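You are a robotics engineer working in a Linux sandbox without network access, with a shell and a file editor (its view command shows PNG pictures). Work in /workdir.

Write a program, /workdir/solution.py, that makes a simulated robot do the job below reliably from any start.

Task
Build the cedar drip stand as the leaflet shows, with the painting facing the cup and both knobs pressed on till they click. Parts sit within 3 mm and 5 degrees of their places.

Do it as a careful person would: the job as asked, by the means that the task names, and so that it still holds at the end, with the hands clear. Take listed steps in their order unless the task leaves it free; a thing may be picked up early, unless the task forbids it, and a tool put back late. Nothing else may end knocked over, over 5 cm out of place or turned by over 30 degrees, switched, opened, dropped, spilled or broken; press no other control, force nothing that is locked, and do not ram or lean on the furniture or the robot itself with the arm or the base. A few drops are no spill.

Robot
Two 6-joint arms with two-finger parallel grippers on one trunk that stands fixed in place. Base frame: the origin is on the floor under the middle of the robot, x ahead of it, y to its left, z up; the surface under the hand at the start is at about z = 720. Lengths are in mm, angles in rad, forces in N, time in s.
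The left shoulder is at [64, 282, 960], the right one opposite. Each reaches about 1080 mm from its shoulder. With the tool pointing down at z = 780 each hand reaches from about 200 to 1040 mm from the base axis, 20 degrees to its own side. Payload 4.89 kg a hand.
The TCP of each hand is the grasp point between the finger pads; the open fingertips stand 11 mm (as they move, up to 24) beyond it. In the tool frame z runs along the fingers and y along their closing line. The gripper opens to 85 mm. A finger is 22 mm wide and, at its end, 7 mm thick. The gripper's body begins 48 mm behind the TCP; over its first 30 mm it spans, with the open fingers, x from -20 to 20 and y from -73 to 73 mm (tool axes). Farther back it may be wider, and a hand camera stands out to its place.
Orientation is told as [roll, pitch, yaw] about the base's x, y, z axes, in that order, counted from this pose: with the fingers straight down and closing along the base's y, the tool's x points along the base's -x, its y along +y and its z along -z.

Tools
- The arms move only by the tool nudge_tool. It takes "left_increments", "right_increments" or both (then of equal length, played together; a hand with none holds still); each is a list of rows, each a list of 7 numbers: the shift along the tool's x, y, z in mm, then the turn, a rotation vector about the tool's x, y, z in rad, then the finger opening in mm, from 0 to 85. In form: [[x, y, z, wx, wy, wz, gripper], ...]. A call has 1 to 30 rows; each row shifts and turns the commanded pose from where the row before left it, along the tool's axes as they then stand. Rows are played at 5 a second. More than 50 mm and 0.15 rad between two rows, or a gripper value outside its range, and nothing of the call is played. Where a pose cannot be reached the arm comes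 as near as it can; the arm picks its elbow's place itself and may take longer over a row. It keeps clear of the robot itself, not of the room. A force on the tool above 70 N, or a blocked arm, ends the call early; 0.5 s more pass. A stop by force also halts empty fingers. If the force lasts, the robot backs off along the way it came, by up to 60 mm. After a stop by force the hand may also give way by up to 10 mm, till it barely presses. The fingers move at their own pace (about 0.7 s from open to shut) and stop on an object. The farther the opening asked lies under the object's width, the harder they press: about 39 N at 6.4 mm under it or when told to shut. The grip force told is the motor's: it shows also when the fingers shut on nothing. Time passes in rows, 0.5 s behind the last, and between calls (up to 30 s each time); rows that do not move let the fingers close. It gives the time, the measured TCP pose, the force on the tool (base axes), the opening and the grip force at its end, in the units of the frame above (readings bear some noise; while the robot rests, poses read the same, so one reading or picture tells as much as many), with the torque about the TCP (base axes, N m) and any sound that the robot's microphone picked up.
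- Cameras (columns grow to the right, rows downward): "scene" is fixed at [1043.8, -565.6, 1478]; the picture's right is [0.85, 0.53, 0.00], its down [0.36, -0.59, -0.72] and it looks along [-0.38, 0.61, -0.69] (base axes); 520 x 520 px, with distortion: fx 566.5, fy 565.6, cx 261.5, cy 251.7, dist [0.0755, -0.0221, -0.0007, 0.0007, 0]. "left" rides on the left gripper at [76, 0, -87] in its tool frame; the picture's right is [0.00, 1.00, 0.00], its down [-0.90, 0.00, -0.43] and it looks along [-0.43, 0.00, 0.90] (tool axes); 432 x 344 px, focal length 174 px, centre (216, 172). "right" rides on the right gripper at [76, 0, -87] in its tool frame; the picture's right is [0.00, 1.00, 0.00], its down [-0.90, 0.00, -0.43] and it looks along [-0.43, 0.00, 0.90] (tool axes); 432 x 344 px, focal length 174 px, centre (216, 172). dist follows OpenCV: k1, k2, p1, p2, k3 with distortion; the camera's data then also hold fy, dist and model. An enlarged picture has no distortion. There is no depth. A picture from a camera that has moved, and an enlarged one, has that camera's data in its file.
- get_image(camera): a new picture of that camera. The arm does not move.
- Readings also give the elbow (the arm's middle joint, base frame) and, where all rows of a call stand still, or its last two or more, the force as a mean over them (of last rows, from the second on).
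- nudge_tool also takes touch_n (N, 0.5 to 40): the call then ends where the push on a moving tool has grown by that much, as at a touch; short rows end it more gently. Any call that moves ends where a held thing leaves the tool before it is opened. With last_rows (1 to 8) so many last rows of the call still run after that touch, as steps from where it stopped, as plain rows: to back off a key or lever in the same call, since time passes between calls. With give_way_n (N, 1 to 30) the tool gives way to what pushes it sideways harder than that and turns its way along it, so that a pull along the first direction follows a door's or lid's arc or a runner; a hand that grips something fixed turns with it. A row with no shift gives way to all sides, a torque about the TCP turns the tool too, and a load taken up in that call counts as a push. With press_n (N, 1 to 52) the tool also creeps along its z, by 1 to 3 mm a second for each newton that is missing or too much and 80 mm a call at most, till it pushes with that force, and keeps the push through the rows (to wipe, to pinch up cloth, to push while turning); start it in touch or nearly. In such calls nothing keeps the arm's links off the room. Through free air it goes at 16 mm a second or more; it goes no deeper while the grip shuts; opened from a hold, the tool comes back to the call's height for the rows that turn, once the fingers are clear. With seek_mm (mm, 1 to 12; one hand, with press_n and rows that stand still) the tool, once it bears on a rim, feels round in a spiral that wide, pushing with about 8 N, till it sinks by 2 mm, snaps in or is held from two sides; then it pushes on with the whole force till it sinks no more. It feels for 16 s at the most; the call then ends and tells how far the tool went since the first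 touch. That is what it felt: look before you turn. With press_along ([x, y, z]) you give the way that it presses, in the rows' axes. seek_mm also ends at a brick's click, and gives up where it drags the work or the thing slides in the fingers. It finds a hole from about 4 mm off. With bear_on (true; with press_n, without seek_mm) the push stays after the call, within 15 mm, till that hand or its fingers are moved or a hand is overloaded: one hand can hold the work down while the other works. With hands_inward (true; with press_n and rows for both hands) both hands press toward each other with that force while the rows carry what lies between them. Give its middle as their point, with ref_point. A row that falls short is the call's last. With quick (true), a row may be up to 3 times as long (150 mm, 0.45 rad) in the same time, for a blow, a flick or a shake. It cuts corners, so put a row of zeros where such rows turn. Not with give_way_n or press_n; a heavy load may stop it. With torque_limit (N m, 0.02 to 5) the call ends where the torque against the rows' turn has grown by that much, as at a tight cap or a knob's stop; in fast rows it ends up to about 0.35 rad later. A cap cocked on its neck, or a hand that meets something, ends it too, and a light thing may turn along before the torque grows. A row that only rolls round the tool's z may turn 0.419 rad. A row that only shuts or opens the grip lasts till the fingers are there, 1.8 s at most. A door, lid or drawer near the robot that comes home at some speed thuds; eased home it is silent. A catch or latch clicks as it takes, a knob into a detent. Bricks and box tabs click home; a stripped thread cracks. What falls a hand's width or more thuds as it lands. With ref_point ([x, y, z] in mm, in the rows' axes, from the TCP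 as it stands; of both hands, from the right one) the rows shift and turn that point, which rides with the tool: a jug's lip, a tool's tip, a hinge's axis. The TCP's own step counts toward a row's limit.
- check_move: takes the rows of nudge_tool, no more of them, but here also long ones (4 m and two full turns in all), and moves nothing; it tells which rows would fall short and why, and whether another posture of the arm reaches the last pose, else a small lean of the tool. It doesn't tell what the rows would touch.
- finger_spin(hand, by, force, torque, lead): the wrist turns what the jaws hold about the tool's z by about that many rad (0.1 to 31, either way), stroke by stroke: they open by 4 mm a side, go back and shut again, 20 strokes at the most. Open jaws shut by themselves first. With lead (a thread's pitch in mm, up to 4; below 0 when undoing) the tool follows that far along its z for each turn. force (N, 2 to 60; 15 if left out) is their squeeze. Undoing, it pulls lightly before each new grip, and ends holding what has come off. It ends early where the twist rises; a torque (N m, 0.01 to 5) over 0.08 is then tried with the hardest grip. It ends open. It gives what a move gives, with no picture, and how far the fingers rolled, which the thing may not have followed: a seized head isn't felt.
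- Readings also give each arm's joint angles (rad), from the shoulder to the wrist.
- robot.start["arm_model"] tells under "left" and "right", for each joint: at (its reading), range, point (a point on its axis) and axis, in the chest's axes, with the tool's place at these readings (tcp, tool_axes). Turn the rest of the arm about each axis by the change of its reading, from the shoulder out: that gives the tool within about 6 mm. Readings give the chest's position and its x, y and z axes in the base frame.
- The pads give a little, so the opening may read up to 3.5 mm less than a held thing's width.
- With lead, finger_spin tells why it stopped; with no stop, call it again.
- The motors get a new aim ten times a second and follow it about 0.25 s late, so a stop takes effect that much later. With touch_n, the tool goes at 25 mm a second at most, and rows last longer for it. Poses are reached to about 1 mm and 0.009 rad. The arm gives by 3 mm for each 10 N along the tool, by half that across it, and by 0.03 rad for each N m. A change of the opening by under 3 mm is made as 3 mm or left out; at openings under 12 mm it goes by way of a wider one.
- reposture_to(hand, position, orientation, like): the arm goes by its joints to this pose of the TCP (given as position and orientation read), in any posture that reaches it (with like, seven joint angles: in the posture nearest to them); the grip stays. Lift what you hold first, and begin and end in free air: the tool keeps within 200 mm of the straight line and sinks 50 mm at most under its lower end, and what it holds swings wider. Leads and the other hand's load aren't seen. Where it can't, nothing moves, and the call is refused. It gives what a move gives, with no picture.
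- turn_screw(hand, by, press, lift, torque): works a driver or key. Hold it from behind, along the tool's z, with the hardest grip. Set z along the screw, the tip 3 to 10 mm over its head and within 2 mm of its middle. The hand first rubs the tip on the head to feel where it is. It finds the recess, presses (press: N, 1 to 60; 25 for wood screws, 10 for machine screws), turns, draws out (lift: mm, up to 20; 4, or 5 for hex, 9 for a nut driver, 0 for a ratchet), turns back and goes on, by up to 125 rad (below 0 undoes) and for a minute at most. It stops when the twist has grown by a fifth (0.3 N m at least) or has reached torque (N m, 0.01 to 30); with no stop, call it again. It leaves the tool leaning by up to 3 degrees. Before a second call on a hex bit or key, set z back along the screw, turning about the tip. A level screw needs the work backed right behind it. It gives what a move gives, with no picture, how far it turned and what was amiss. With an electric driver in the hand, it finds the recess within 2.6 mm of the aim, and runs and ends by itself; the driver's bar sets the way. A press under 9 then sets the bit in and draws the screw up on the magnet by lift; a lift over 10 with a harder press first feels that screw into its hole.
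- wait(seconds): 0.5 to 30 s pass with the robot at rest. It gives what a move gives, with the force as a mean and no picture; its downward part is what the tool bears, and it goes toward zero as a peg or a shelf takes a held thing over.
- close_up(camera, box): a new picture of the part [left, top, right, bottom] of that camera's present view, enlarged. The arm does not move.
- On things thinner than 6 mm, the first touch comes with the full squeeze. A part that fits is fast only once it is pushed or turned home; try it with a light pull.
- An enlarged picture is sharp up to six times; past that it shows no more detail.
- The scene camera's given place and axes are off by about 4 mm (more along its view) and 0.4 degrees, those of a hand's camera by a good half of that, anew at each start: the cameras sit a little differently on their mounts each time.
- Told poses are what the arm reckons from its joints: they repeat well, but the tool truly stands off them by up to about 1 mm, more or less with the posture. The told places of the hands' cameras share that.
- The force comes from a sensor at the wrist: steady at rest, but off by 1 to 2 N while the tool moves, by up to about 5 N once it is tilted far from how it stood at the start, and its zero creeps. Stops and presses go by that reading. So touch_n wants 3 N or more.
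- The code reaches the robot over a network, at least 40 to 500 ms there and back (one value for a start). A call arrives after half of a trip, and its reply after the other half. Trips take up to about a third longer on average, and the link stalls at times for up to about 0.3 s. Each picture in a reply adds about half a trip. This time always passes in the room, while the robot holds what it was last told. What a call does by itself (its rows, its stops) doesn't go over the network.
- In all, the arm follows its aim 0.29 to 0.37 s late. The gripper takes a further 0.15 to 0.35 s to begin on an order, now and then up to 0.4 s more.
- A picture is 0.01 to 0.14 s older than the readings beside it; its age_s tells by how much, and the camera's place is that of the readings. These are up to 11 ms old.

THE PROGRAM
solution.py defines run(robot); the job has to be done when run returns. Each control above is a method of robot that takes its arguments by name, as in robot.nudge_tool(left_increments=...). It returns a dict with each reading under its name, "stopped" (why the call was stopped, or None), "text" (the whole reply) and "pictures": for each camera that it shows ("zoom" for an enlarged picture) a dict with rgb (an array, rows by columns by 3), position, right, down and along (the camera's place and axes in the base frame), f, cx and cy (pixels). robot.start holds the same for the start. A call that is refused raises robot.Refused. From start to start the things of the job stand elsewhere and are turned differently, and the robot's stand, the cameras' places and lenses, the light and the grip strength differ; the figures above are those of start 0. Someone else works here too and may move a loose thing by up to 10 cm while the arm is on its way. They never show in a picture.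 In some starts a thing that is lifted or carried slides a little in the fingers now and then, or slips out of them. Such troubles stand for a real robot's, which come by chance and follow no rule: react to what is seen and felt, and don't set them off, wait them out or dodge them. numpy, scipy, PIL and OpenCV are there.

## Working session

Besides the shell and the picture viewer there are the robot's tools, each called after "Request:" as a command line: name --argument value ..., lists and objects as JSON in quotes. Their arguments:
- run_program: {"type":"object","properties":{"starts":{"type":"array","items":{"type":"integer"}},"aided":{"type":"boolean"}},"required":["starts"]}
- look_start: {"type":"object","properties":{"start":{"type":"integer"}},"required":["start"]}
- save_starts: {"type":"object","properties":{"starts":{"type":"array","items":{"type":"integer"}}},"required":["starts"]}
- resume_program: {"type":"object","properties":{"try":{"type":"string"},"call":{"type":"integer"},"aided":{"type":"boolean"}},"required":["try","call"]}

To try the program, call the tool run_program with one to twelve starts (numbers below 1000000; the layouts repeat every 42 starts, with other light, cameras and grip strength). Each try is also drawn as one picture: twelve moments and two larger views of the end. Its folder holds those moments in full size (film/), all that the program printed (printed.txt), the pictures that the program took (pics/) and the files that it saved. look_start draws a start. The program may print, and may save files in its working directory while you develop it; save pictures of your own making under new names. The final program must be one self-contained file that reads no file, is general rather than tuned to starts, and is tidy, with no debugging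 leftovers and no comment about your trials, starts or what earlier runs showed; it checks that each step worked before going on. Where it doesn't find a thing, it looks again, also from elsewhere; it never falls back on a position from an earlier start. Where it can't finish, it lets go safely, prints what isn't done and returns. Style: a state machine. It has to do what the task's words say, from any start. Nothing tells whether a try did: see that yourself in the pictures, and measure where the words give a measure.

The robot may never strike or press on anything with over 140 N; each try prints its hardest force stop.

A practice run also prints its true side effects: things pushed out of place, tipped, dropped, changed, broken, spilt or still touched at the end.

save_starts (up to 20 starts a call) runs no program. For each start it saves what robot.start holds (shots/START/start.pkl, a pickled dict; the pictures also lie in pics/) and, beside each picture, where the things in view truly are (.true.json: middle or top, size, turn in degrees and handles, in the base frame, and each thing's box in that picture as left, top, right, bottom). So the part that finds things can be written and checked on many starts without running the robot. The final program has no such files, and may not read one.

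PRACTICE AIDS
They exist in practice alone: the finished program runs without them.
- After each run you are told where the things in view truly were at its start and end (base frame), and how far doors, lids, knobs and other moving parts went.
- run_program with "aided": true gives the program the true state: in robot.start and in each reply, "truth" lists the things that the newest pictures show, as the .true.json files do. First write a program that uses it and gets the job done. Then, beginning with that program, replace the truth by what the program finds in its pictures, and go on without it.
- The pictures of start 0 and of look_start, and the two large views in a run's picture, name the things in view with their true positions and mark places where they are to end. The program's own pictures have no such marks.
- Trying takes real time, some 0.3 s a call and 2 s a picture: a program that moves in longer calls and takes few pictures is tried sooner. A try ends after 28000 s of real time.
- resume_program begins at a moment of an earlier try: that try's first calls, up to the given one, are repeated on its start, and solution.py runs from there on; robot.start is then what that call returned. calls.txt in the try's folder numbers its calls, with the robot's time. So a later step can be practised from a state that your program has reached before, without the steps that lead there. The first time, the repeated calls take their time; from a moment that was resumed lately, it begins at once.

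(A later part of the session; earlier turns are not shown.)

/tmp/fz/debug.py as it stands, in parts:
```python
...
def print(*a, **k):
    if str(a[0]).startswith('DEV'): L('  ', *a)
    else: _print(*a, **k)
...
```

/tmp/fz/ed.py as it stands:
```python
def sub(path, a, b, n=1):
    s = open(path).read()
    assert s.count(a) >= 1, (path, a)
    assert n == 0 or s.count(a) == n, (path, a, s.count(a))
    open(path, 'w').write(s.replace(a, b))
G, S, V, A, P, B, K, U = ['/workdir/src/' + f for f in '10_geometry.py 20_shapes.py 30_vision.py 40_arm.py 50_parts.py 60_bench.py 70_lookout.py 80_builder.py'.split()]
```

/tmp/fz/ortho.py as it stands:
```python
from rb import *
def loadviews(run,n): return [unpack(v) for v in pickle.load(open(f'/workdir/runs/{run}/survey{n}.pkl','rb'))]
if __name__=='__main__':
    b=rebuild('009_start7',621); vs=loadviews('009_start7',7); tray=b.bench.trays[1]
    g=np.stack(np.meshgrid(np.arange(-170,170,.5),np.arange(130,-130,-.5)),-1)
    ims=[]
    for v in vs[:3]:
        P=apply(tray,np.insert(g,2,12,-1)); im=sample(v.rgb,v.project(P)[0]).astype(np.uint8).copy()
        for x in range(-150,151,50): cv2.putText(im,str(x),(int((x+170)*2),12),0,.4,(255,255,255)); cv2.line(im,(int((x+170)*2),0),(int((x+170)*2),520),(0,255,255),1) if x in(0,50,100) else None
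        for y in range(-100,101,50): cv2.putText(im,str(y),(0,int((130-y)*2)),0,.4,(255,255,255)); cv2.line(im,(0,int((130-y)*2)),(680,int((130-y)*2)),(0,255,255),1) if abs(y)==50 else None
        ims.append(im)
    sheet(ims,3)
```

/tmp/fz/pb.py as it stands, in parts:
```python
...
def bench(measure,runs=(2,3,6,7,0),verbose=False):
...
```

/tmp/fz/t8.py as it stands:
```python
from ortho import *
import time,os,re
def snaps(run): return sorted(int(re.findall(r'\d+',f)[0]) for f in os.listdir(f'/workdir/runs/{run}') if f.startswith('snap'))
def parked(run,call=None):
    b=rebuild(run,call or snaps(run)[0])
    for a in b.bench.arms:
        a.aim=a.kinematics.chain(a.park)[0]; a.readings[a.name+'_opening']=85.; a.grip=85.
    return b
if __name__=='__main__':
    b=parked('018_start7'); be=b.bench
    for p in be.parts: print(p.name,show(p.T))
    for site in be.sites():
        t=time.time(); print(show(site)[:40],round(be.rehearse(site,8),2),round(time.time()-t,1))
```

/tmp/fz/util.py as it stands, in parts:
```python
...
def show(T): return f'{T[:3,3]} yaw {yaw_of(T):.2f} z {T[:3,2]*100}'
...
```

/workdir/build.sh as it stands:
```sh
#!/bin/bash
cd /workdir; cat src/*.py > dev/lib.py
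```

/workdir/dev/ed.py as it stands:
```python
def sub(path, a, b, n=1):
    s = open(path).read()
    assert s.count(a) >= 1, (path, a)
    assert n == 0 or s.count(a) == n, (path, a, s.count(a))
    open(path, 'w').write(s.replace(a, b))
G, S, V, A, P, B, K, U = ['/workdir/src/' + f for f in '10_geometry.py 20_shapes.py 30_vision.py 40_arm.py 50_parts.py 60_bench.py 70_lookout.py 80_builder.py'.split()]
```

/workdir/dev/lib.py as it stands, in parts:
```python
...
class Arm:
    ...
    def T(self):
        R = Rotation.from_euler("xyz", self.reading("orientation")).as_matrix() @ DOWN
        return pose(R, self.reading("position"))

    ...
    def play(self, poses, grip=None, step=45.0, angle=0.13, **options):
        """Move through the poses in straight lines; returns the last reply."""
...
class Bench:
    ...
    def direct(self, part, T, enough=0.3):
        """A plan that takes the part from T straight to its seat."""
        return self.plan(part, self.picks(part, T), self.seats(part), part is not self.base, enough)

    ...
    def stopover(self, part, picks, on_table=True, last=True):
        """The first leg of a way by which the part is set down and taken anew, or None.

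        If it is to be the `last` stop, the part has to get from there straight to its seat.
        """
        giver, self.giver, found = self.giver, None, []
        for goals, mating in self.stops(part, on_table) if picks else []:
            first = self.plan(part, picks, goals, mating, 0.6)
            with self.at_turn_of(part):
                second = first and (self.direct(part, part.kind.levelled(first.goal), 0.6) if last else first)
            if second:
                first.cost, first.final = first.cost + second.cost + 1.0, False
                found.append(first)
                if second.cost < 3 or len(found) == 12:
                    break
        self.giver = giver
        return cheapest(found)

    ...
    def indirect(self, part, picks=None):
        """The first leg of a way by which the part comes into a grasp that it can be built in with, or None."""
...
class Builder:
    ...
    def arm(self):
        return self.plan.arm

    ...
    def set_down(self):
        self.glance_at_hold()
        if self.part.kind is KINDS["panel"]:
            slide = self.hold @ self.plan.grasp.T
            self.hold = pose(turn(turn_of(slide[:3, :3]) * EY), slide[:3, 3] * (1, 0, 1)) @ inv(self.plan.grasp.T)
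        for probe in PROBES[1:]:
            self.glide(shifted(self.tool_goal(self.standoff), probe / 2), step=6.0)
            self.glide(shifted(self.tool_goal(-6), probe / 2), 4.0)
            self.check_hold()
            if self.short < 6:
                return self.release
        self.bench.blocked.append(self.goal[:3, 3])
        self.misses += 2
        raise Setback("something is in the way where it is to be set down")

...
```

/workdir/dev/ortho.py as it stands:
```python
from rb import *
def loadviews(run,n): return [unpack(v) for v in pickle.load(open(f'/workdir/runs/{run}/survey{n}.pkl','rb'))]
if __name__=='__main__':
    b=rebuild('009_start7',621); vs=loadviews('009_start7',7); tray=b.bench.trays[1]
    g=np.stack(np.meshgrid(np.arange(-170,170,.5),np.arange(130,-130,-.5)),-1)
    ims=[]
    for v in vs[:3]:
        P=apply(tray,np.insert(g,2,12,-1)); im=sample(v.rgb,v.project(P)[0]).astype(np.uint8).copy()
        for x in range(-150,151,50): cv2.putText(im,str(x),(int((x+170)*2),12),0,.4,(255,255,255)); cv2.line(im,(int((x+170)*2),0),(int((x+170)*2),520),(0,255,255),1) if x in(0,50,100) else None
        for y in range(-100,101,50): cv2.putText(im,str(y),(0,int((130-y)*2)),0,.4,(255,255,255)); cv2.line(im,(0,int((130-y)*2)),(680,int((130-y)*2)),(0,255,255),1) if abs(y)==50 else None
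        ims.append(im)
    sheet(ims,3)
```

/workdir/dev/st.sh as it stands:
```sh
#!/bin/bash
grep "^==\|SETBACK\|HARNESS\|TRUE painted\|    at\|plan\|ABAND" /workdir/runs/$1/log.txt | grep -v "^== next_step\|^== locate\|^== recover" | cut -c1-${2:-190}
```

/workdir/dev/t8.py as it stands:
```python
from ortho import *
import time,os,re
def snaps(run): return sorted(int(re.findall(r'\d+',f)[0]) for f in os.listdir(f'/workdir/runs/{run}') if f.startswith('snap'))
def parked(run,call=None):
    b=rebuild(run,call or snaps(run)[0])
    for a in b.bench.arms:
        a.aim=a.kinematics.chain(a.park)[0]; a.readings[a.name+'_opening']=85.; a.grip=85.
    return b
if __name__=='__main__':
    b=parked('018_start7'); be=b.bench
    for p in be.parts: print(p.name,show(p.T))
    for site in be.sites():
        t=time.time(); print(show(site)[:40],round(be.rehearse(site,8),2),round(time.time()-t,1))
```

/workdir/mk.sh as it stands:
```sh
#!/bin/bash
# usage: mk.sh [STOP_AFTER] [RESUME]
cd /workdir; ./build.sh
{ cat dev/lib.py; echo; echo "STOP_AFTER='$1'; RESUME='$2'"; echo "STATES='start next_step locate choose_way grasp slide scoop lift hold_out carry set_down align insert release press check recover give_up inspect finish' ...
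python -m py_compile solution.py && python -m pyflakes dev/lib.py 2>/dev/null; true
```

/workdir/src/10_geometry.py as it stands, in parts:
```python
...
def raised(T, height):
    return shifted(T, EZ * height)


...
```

```bash
cd /workdir; sed -n '/^class Fit/,/^def colour_cast/p' src/30_vision.py | head -190
```

```text
class Fit:
    """A fitted pose, with the share and the number of edge samples that agree."""

    def __init__(self, T, share=0.0, count=0, least=1.0):
        self.T, self.share, self.count = T, share, count
        self.good = share >= least and count >= 20

    def worth(self):
        """Agreeing samples less those that disagree, to choose between fits."""
        return self.count * (self.share - 0.38)

    def unless(self, other):
        """This fit, unless the other one is clearly better."""
        return other if other.worth() > self.worth() + 0.04 * self.count else self


def nudged(T, move, pivot):
    R = turn(move[3:])
    return T @ pose(R, move[:3] + pivot - R @ pivot)


def fit(shape, T, views, shift, angle, screens=Solids(), pivot=None, tries=1200):
    """Fit the shape's pose to the views, starting from T.

    `shift` (mm) and `angle` (degrees) tell how far off T may be along and about the
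    shape's own axes; a 3x3 `shift` or `angle` gives other axes as its columns.
    """
    centres = shape.solids.poses[:, :3, 3]
    pivot = centres[0] if pivot is None else np.asarray(pivot, float)
    basis = np.zeros((6, 6))
    for k, spread in ((0, shift), (3, rad(angle))):
        basis[k:k + 3, k:k + 3] = spread if np.ndim(spread) == 2 else np.eye(3) * spread
    extent = np.linalg.norm(shape.samples[:, 0] - pivot, axis=1).max()
    reach = 1.3 * np.hypot(np.linalg.norm(basis[:3], axis=0).max(),
                           extent * np.linalg.norm(basis[3:], axis=0).max())
    state, result = np.zeros(6), Fit(T)
    for stage, width in enumerate((max(reach / 6, 0.5), max(reach / 14, 0.35), 0.3, 0.2)):
        now = nudged(T, basis @ state, pivot)
        traces = [Traces(shape, now, v, max(reach / 3 ** stage, 1.5), pivot, screens) for v in views]
        traces = [t for t in traces if t.count]
        if not traces:
            return Fit(T)
        step = np.zeros(6)
        if stage < 2 and tries:
            for scatter in (0.55 / 3 ** stage, 0.2 / 3 ** stage):
                steps = step + RANDOM.normal(size=(tries, 6)) * scatter * RANDOM.uniform(0.2, 1.2, (tries, 1))
                steps[0] = step
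                score = sum(t.support(steps @ basis.T, width) for t in traces)
                step = steps[np.argmax(score * (1 - 0.02 * ((state + steps) ** 2).sum(1)))]
        for _ in range(8):
            A, b = np.eye(6) * 4.0, -4.0 * state
            for t in traces:
                offsets, weights = t.match(basis @ step, width)
                J = t.slopes @ basis
                weights = weights / (1.0 + (0.5 * t.scale) ** 2)
                A, b = A + J.T @ (J * weights[:, None]), b + J.T @ (weights * offsets)
            step = np.linalg.solve(A, b)
        state = state + step
        agreement = np.concatenate([t.match(basis @ step, 0.6)[1] for t in traces])
        share = np.minimum(agreement / 0.5, 1).mean()
        result = Fit(nudged(T, basis @ state, pivot), share, len(agreement), shape.least)
    return result


class Subject:
    """A shape in the pose where it is thought to be, with all else that may hide it."""

    def __init__(self, shape, T, screens):
        self.shape, self.T, self.screens = shape, T, screens

    def visible(self, eye, centre, radius):
        """The points of its edges, around the centre, that show from the eye."""
        points = apply(self.T, self.shape.outline(apply(inv(self.T), eye))[:, 0])
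        points = points[np.linalg.norm(points - centre, axis=1) < radius]
        return points[~self.screens.hide(eye, points, -0.8)]

    def fit(self, views, shift, angle, pivot, starts=None):
        """The fit, from one or several starting poses, that explains the most of what is seen."""
        fits = [fit(self.shape, T, views, shift, angle, self.screens, pivot, 800) for T in starts or [self.T]]
        fits = sorted(fits, key=lambda f: -f.worth())[:5]
        if starts:
            shift, angle = np.multiply(shift, 0.3), np.multiply(angle, 0.3)
            fits = [fit(self.shape, f.T, views, shift, angle, self.screens, pivot, 400) for f in fits]
        return max(fits, key=Fit.worth)

    def cast_about(self, views, found, degrees, pivot):
        """Better a doubtful fit of a round part from starts that are strewn around it."""
        for _ in range(4):
            if found.worth() > 12 and found.share < 0.8:
                moves = RANDOM.normal(size=(100, 6)) * np.repeat((3.0, rad(degrees)), 3)
                starts = [nudged(found.T, move, pivot) for move in moves]
                found = found.unless(self.fit(views, 5.0, (14, 14, 0.1), pivot, starts))
        return found

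    def discord(self, view, pivot):
        """How far across the line of sight this view alone would move the pivot."""
        before, after = (apply(T, pivot) for T in (self.T, fit(self.shape, self.T, [view], 2.0, 0.2, self.screens).T))
        return np.linalg.norm(np.cross(after - before, unit(before - view.eye)))


CELL = 4.0
GRID = np.stack(np.meshgrid(np.arange(300, 1164, CELL), np.arange(-760, 704, CELL)), -1)
CELLS = GRID.reshape(-1, 2)


def colour_cast(views):
```

```bash
cd /workdir/dev; cat > /tmp/e1.py <<'EOF'
from ed import *
sub(U,'''            if self.short < 6:
                return self.release
        self.bench.blocked''','''            if self.short < 6:
                return self.release
            self.arm.play([raised(self.arm.aim, 8)], step=6.0)
        self.bench.blocked''')
EOF
PYTHONPATH=.:$PYTHONPATH python /tmp/e1.py; ./st.sh 038_start40 200 | grep -B5 -A3 "no free way" | head -40
```

```text
== choose_way [second knob] call 321 cpu 232
    plan left cost 6.82 final True mating True grasp [ 5. 21. 24.] z [-0.25 -0.93 -0.26] x [ 0.07  0.25 -0.97] goal [ 657.3 -111.4  914. ] yaw 12.3 z [0. 0. 1.]
== grasp [second knob] call 321 cpu 235
== lift [second knob] call 326 cpu 235
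== carry [second knob] call 328 cpu 236
!! SETBACK the left arm finds no free way
== carry [second knob] call 336 cpu 237
!! SETBACK the left arm finds no free way
== carry [second knob] call 344 cpu 238
!! SETBACK the left arm finds no free way
== carry [second knob] call 352 cpu 239
== set_down [second knob] call 353 cpu 239
== release [second knob] call 356 cpu 240
```

```bash
cd /workdir; sed -n 1,236p src/50_parts.py | sed -n '/^class Grasp/,/^def leaflet_steps/p' | head -190
```

```text
class Grasp:
    """The tool's pose in a part's frame, with the width between the pads.

    `start` is that pose before the fingers shut; it differs where they turn the part as they do so.
    """

    def __init__(self, T, width, cost, play, skew=np.eye(4)):
        self.T, self.start, self.width, self.cost = T, skew @ T, width, cost
        self.opening = min(width + 2 * play, FULL_OPEN)


def grasps_at(point, toward, closing, width, depth, cost=0.0, play=8.0, low_camera=0.0):
    """A grasp, both ways round, whose pads meet the part at `point`, `depth` beyond the TCP."""
    axes = [frame(toward, side * closing) for side in (1, -1)]
    return [Grasp(pose(R, point - depth * R[:, 2]), width, cost + low_camera * R[2, 0], play) for R in axes]


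def slanted(azimuth, tilt):
    """Approach and closing directions for a tool that leans from the part's z toward the azimuth."""
    R = about(EZ, azimuth)
    return R @ about(EY, tilt) @ -EZ, R @ EY


def base_grasps():
    """By the outside of the ring, with the weight hanging along the closing line; leaning, for more reach."""
    found, width = [], 2 * RING_RADIUS
    for tilt in (0, -8, 8, -15, 15, -22, 22):
        point = vec(-6 * np.sign(tilt), CUP_Y, 1 + 11 * np.sin(rad(abs(tilt))))
        found += grasps_at(point, *slanted(0, tilt), width, fingertip(width), abs(tilt) / 6, 5.0)
    return found


def post_grasps():
    """Across its body, at any face; failing that, by its pin."""
    found = []
    for azimuth, tilt in itertools.product(range(15, 360, 30), (50, 75, 100)):
        found += grasps_at(vec(0, 0, POST_LENGTH + 19), *slanted(azimuth, tilt), 10.0, 16.0, 4.0, 5.0)
    for azimuth, tilt, height, out in itertools.product(
            (0, 90, 180, 270), (38, 46, 55, 70, 90, 110, 130), (135, 110, 70, 30), (4, 12)):
        cost = abs(tilt - 46) / 40 + out / 30 + abs(height - 110) / 100 + 2.0 * (height < 100)
        found += grasps_at(about(EZ, azimuth) @ vec(out, 0, height), *slanted(azimuth, tilt),
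                           24.0 if azimuth % 180 else 40.0, 8.0, cost, 6.0, low_camera=0.2)
    return found


def edge_grasps(T, halves, width, cost):
    """By the faces of a board that lies in T's x-y plane, at any edge or corner."""
    found, shares = [], (-0.85, -0.45, 0, 0.45, 0.85)
    for x, y, azimuth in itertools.product(shares, shares, range(0, 360, 30)):
        point, out = vec(x, y, 0) * halves, about(EZ, azimuth) @ EX
        if 0.85 in (abs(x), abs(y)) and unit(point) @ out > 0.7:
            found += grasps_at(apply(T, point), T[:3, :3] @ -out, T[:3, 2], width, 10.0, cost + abs(x * y), 8.0)
    return found


def panel_grasps():
    found = edge_grasps(pose(about(EX, 90), (0, 0, PANEL_HEIGHT / 2)), vec(55, 60, 0), 6.0, 3.0)
    for x, tilt in itertools.product((-16, 0, 16), (-30, -20, -10, 0, 10, 20, 30)):
        found += grasps_at(vec(x, 0, PANEL_HEIGHT), *slanted(0, tilt), 6.0, 0.0, abs(x) / 30 + abs(tilt) / 40)
    return found


def cup_grasps():
    """Across it near the rim or the foot; failing that, by its wall or end to end."""
    found = []
    for azimuth, tilt in itertools.product(range(0, 360, 15), (0, 15, 30, 50, 70, 90, 110, 130, 155, 180)):
        height, depth = (52, 6.0) if tilt < 45 else (44, 10.0) if tilt < 100 else (14, 10.0)
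        found += grasps_at(vec(0, 0, height), *slanted(azimuth, tilt), 50 + height / 8, depth, abs(tilt - 15) / 50)
        if tilt < 45:
            wall = about(EZ, azimuth) @ vec(0, 25.6, CUP_HEIGHT)
            found += grasps_at(wall, *slanted(azimuth, tilt), 4.5, 6.0, 3.0, 6.0)
        elif tilt == 90:
            toward = slanted(azimuth, tilt)[0]
            found += grasps_at(vec(0, 0, CUP_HEIGHT / 2) - 14 * toward, toward, EZ, CUP_HEIGHT, 10.0, 3.5, 6.0)
    return found


def top_grasps():
    """One finger in the big hole and one on the edge, at the back, a side or the front; else by its faces."""
    found = edge_grasps(at(0, 0, TOP_THICKNESS / 2), vec(85, 70, 0), TOP_THICKNESS, 4.0)
    for azimuth, edge, cost in ((90, 94.0, 0.0), (0, 85.0, 0.3), (180, 85.0, 0.3), (270, 46.0, 0.8)):
        out = about(EZ, azimuth) @ EX
        for tilt, tips in itertools.product((-24, -12, 0, 12, 24), (-2.0, 5.0)):
            inner = np.sqrt(SOCK_HOLE_RADIUS ** 2 - (11 + abs(tilt) / 8) ** 2)
            toward = about(out, tilt) @ -EZ
            point = vec(0, CUP_Y, 7) + out * (inner + edge) / 2
            depth = fingertip(edge - inner) + (tips - 7) / np.cos(rad(tilt))
            found += grasps_at(point, toward, out, edge - inner, depth, cost + abs(tilt) / 30 + (tips + 2) / 7, 6.0)
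    return found


def knob_grasps():
    """Across it, deep or with the very fingertips; failing that, end to end, with the pads' sides or askew."""
    found = []
    for azimuth, tilt in itertools.product(range(0, 360, 15), (0, 25, 50, 62, 75, 90, 110, 128, 155, 180)):
        slant, cost = slanted(azimuth, tilt), max(tilt - 65, 0) / 40
        if 45 < tilt < 135:
            found += grasps_at(vec(0, 0, 18), *slant, 24.0, 20.0 - 4.0 * np.sin(rad(tilt)) ** 4, cost, 6.5)
            found += grasps_at(vec(0, 0, 18), *slant, 24.0, 22.0, cost + 1.5, 4.0)
        else:
            found += grasps_at(vec(0, 0, 18), *slant, 24.0, 14.0, cost, 6.5)
            found += grasps_at(vec(0, 0, 18), *slant, 24.0, 19.0, cost + 1.5, 4.0)
        if tilt == 90:
            found += grasps_at(vec(0, 0, 16), slant[0], EZ, KNOB_HEIGHT, 18.0, 3.5, 5.0)
    found += [Grasp(grasp.T @ at(x, 0, 0), grasp.width, grasp.cost + 2.0, 4.0)
              for grasp in found if grasp.cost >= 1.5 for x in (-6, 6)]
    level = [grasp for grasp in found if abs(grasp.T[1, 1]) < 0.3 and grasp.T[1, 2] < -0.5]
    for grasp, yaw in itertools.product(level, (-33, -22, -11, 11, 22, 33)):
        skew = turned_about(vec(0, 0, 18), about(EY, yaw))
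        found.append(Grasp(grasp.T, grasp.width, grasp.cost + 2.0 + abs(yaw) / 20, 8.0, skew))
    return found


def sock_grasps():
    """Across the handle, from any side; failing that, across the ring or by its wall."""
    found = []
    for azimuth, tilt in itertools.product(range(0, 360, 30), (30, 60, 90, 120, 150)):
        found += grasps_at(vec(0, 0, 3.3), *slanted(azimuth, tilt), 75.6, 4.0, 5.0, 4.7)
    for azimuth, tilt in itertools.product(range(0, 360, 30), (-35, 0, 35)):
        found += grasps_at(about(EZ, azimuth) @ vec(0, 33, 3.3), *slanted(azimuth, tilt), 9.0, 14.0, 6.0, 6.0)
    for tilt, roll, depth in itertools.product((-30, -15, 0, 20, 40, 60), range(-175, 180, 25), (14.0, 20.0)):
        toward, closing = (about(EY, roll) @ v for v in slanted(270, tilt))
        cost = abs(tilt - 10) / 60 + abs(roll) / 50 + (depth - 14) / 6
        found += grasps_at(vec(0, -70, 7), toward, closing, 14.0, depth, cost)
    return found


def corners(x, y, z):
    return np.array(list(itertools.product(x, y, z)), float)


class Kind:
    """What is known about one sort of part.

    colour  the material by which it is sought
    rests   the poses in which it can lie on a level surface at z = 0
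    twins   moves of the part in its own frame that a first look cannot tell apart
    joint   points around the piece of it that goes into the stand
    entry   how far above its seat it first meets the stand
    hover   how far above its seat it is held for the last look
    lift    how far it is lifted straight up from where it lies
    spins   the turns about its axis with which it fits its seat alike
    deck    the height of its top face, if a small part could come to lie on that
    twist   how freely it turns about its axis while it is held
    stores  the holders that the trays have for it, as (tray, pose on that tray)
    """

    def __init__(self, shape, colour, grasps, rests, twins, joint, entry, lift,
                 spins=(0,), stores=(), deck=None, twist=1.0, gap_left=8.0):
        self.shape, self.colour, self.rests, self.twins = shape, colour, rests, twins
        self.joint, self.entry, self.lift, self.spins, self.stores = joint, entry, lift, spins, stores
        self.round, self.deck, self.hover = len(spins) > 2, deck, entry + gap_left
        self.freedom = vec(1, 1, 0.01 if self.round else twist)
        self.grasps = sorted(grasps, key=lambda grasp: grasp.cost)
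        self.balls = balls(shape.solids, 8)
        low, high = (self.balls[:, :3] - self.balls[:, 3:]).min(0), (self.balls[:, :3] + self.balls[:, 3:]).max(0)
        self.corners, self.middle = corners(*zip(low, high)), (low + high) / 2

    def grounded(self, R, floor):
        """The pose with this turn in which it touches the floor, its middle over the origin."""
        lowest = ((self.balls[:, :3] @ R.T)[:, 2] - self.balls[:, 3]).min()
        return pose(R, vec(0, 0, floor - lowest) - R @ self.middle * (1, 1, 0))

    def levelled(self, T):
        """Of the poses that are all one, that in which the top board's z, or a round part's y, points up."""
        if self.shape is TOP and T[2, 2] < 0:
            return T @ turned_about(self.middle, about(EY, 180))
        if not self.round:
            return T
        return pose(frame(T[:3, 2], EZ if 25 < tilt_of(T) < 155 else EY), T[:3, 3])


def on_its_side(height, tilt=90.0, spin=0.0):
    return pose(about(EX, tilt) @ about(EZ, spin), (0, 0, height))


def resting(up, height):
    """The pose in which this direction of a part points up."""
    return pose(frame(up, EY).T, (0, 0, height))


SAME, HALF_TURN, ALL_ROUND = np.eye(4), at(0, 0, 0, 180), range(0, 360, 15)
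END_FOR_END = turned_about(vec(0, 0, POST_LENGTH / 2), about(EX, 180))
QUARTER_TURNS = [turned_about(vec(0, 0, PANEL_HEIGHT / 2), about(EY, angle)) for angle in range(0, 360, 90)]
KINDS = {
    "base": Kind(BASE, "cedar", base_grasps(), [at(0, 0, BASE_HEIGHT)], [SAME, HALF_TURN],
                 corners((-85, 85), (-70, 70), (0,)), 0.0, 6.0, deck=0.0),
    "post": Kind(POST, "cedar", post_grasps(), [on_its_side(20), on_its_side(12, spin=90)],
                 [SAME, HALF_TURN, END_FOR_END, END_FOR_END @ HALF_TURN],
                 corners((-12, 12), (-20, 20), (-TENON_LENGTH, 12)), TENON_LENGTH, 50.0,
```

```bash
cd /workdir; ./build.sh; cd dev; cat > /tmp/r2.py <<'EOF'
from t8 import *
for run,snap,name in (('039_start88',246,'first knob'),('038_start40',None,'second knob')):
    snap=snap or [s for s in snaps(run) if s<321][-1]
    b=parked(run,snap); be=b.bench
    part=next(p for p in be.parts if p.name==name)
    print(run,show(part.T), [show(t)[:30] for t in be.trays])
    picks=list(be.picks(part,part.T))
    print(len(picks))
    for a,g,c in sorted(picks,key=lambda p:p[2])[:6]: print(a.name,round(g.cost,2),round(c,2),g.T[:3,3].round(),g.T[:3,2].round(2),(part.T@g.start)[:3,2].round(2))
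    p=be.direct(part,part.T); print('direct',p and p.cost)
    p=be.indirect(part); print('indirect',p and (p.cost,show(p.goal)))
EOF
PYTHONPATH=.:$PYTHONPATH python /tmp/r2.py
```

```text
039_start88 [911.41 -17.22 730.1 ] yaw 103.29 z [96.6  22.82 12.16] ['[ 750.94 -316.28  728.  ] yaw ', '[739.31 172.79 728.  ] yaw 1.4']
66
left 2.12 2.94 [ 6. 21. 18.] [-0.26 -0.97 -0.  ] [ 0.17 -0.22 -0.96]
left 2.12 2.94 [ 6. 21. 18.] [-0.26 -0.97 -0.  ] [ 0.17 -0.22 -0.96]
left 3.5 4.53 [ 5. 17. 16.] [-0.26 -0.97 -0.  ] [ 0.17 -0.22 -0.96]
left 3.5 4.53 [ 5. 17. 16.] [-0.26 -0.97 -0.  ] [ 0.17 -0.22 -0.96]
left 4.12 4.95 [ 6. 21. 12.] [-0.26 -0.97 -0.  ] [ 0.17 -0.22 -0.96]
left 4.12 4.95 [ 6. 21. 12.] [-0.26 -0.97 -0.  ] [ 0.17 -0.22 -0.96]
direct 7.112054925047887
indirect (np.float64(7.143473610966534), '[644.04 224.   739.2 ] yaw 91.07 z [99.76 -0.    6.98]')
038_start40 [683.58 240.58 738.53] yaw -4.18 z [ -0.14 -99.74   7.19] ['[ 734.09 -309.89  728.  ] yaw ', '[733.34 180.09 728.  ] yaw 0.0']
63
left 0.62 1.34 [-11.  11.  18.] [ 0.71 -0.71 -0.  ] [ 0.   -0.07 -1.  ]
left 0.62 1.34 [-11.  11.  18.] [ 0.71 -0.71 -0.  ] [ 0.   -0.07 -1.  ]
left 1.12 1.95 [-11.  11.  12.] [ 0.66 -0.66  0.34] [ 0.   -0.41 -0.91]
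left 1.12 1.95 [-11.  11.  12.] [ 0.66 -0.66  0.34] [ 0.   -0.41 -0.91]
left 2.12 2.68 [-16.  16.  18.] [ 0.71 -0.71 -0.  ] [ 0.   -0.07 -1.  ]
left 2.12 2.68 [-16.  16.  18.] [ 0.71 -0.71 -0.  ] [ 0.   -0.07 -1.  ]
direct 6.350547495624281
indirect (np.float64(10.159777926268136), '[660. 248. 728.] yaw 75.00 z [  0.   0. 100.]')
```

```bash
cd /workdir/dev; cat > /tmp/e1.py <<'EOF'
from ed import *
sub(B,'''                first.cost, first.final = first.cost + second.cost + 1.0, False
                found.append(first)
                if second.cost < 3 or len(found) == 12:
                    break
''','''                first.cost, first.final = first.cost + second.cost + (0.0 if part.kind.round else 1.0), False
                found.append(first)
                if first.cost < min(cost for _, _, cost in picks) + 4.5 or len(found) == 12:
                    break
''')
EOF
PYTHONPATH=.:$PYTHONPATH python /tmp/e1.py; cd ..; ./build.sh; cd dev; time PYTHONPATH=.:$PYTHONPATH python /tmp/r2.py | grep direct; cat fuzz.py | head -60
```

```text
direct 7.112054925047887
indirect (np.float64(6.143473610966534), '[644.04 224.   739.2 ] yaw 91.07 z [99.76 -0.    6.98]')
direct 6.350547495624281
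indirect (np.float64(3.739667849950641), '[660.   263.96 739.2 ] yaw -3.99 z [  0.   -99.76   6.98]')
from t8 import *
import sys
def layout(seed):
    r=np.random.default_rng(seed)
    b=parked('035_start27'); be=b.bench
    O=at(r.choice([635,685,735,785,835,835,850]),r.uniform(-125,90),TABLE,r.uniform(-2,2))
    be.bounds=Solids.box((150,1500),(-1200,1200),(TABLE-100,TABLE))
    be.furnish([O@at(0,y,TRAY_HEIGHT) for y in (-245,245)],np.ones(GRID.shape[:2]))
    be.fixtures+=BOWL.solids.placed(O@at(-300,-480,0)).grown(4)
    tab=be.table.distances(np.insert(CELLS,2,TABLE-20,1)).reshape(GRID.shape[:2])<-10
    away=be.fixtures.distances(np.insert(CELLS,2,TABLE+5,1)).min(0).reshape(GRID.shape[:2])
    be.bare_wood=ndimage.uniform_filter(1.0*tab*(away>0),25)
    for p in be.parts: p.T=None
    used={}
    for p in be.parts:
        if p.kind.stores:
            i=used.get(p.kind,0); used[p.kind]=i+1; tray,T=p.kind.stores[i]; p.T=be.trays[tray]@T
    def put(p,xr,yr,rest):
        for _ in range(2000):
            x,y,_z=apply(O,(r.uniform(*xr),r.uniform(*yr),0))
            if min(np.hypot(x-64,y-s) for s in (282,-282))>985: continue
            on=any((abs(apply(inv(t),(x,y,0))[:2])<(150,115)).all() for t in be.trays) and p.kind.round
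            T=at(x,y,TABLE+8*on,r.uniform(0,360))@shifted(rest,-apply(rest,p.kind.middle)*(1,1,0))
            if be.things([p]).room(moved_balls(raised(T,3),p.kind.balls))>1.0 and (be.things([p]).room(moved_balls(raised(T,14),p.kind.balls))>8):
                p.T=p.kind.levelled(T); return
        raise Exception('no place '+p.name)
    P={p.name:p for p in be.parts}
    put(P['base'],(-25,72),(-20,20),P['base'].kind.rests[0])
    put(P['cup'],(-265,80),(285,480),SAME)
    k=KINDS['knob']
    put(P['first knob'],(28,88),(-228,-140),k.rests[int(r.random()>.2)])
    put(P['second knob'],(-120,245),(-495,60),k.rests[int(r.random()>.1)])
    return b
def play(b):
    be=b.bench; log=[]; be.choose_site(); ok=True; worst=0
    for _ in range(22):
        b.next_step()
        if b.part is None: break
        for _ in range(4):
            try: s=b.choose_way()
            except Setback as e: log.append(f'FAIL {b.part.name} {e} at {apply(inv(be.middle),apply(b.part.T,b.part.kind.middle)).round()} ax {b.part.T[:3,2].round(2)}'); return False,log
            if s!=b.locate: break
        if s!=b.grasp: log.append('STATE '+s.__name__); return False,log
        p=b.plan; part=b.part; part.grasped+=1; part.excused=part.grasped
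        if p.aloft: log.append(f'{part.name}:handover'); part.T,part.done=be.seats(part)[0],True; continue
        if not p.final or p.cost>5.5: log.append(f'{part.name}:{"" if p.final else "stop"}{p.cost:.1f}')
        part.T=part.kind.levelled(p.goal); part.done=p.final
    return b.part is None,log
if __name__=='__main__':
    for seed in range(*map(int,sys.argv[1:4])):
        t=time.time(); b=layout(seed); ok,log=play(b)
        print(seed,b.bench.middle[:2,3].round(),'ok' if ok else 'BAD',' '.join(log),f'{time.time()-t:.0f}s',flush=True)
real	0m30.152s
user	0m30.115s
sys	0m0.096s
```

```bash
cd /workdir; ./mk.sh; cp -r src bak/src_040; python dev/names.py | tail -3
```

```text
self attrs undefined {'HIGH', 'ROW', 'STEP', 'append', 'LOW', 'sort'}
unused consts []
long []
```

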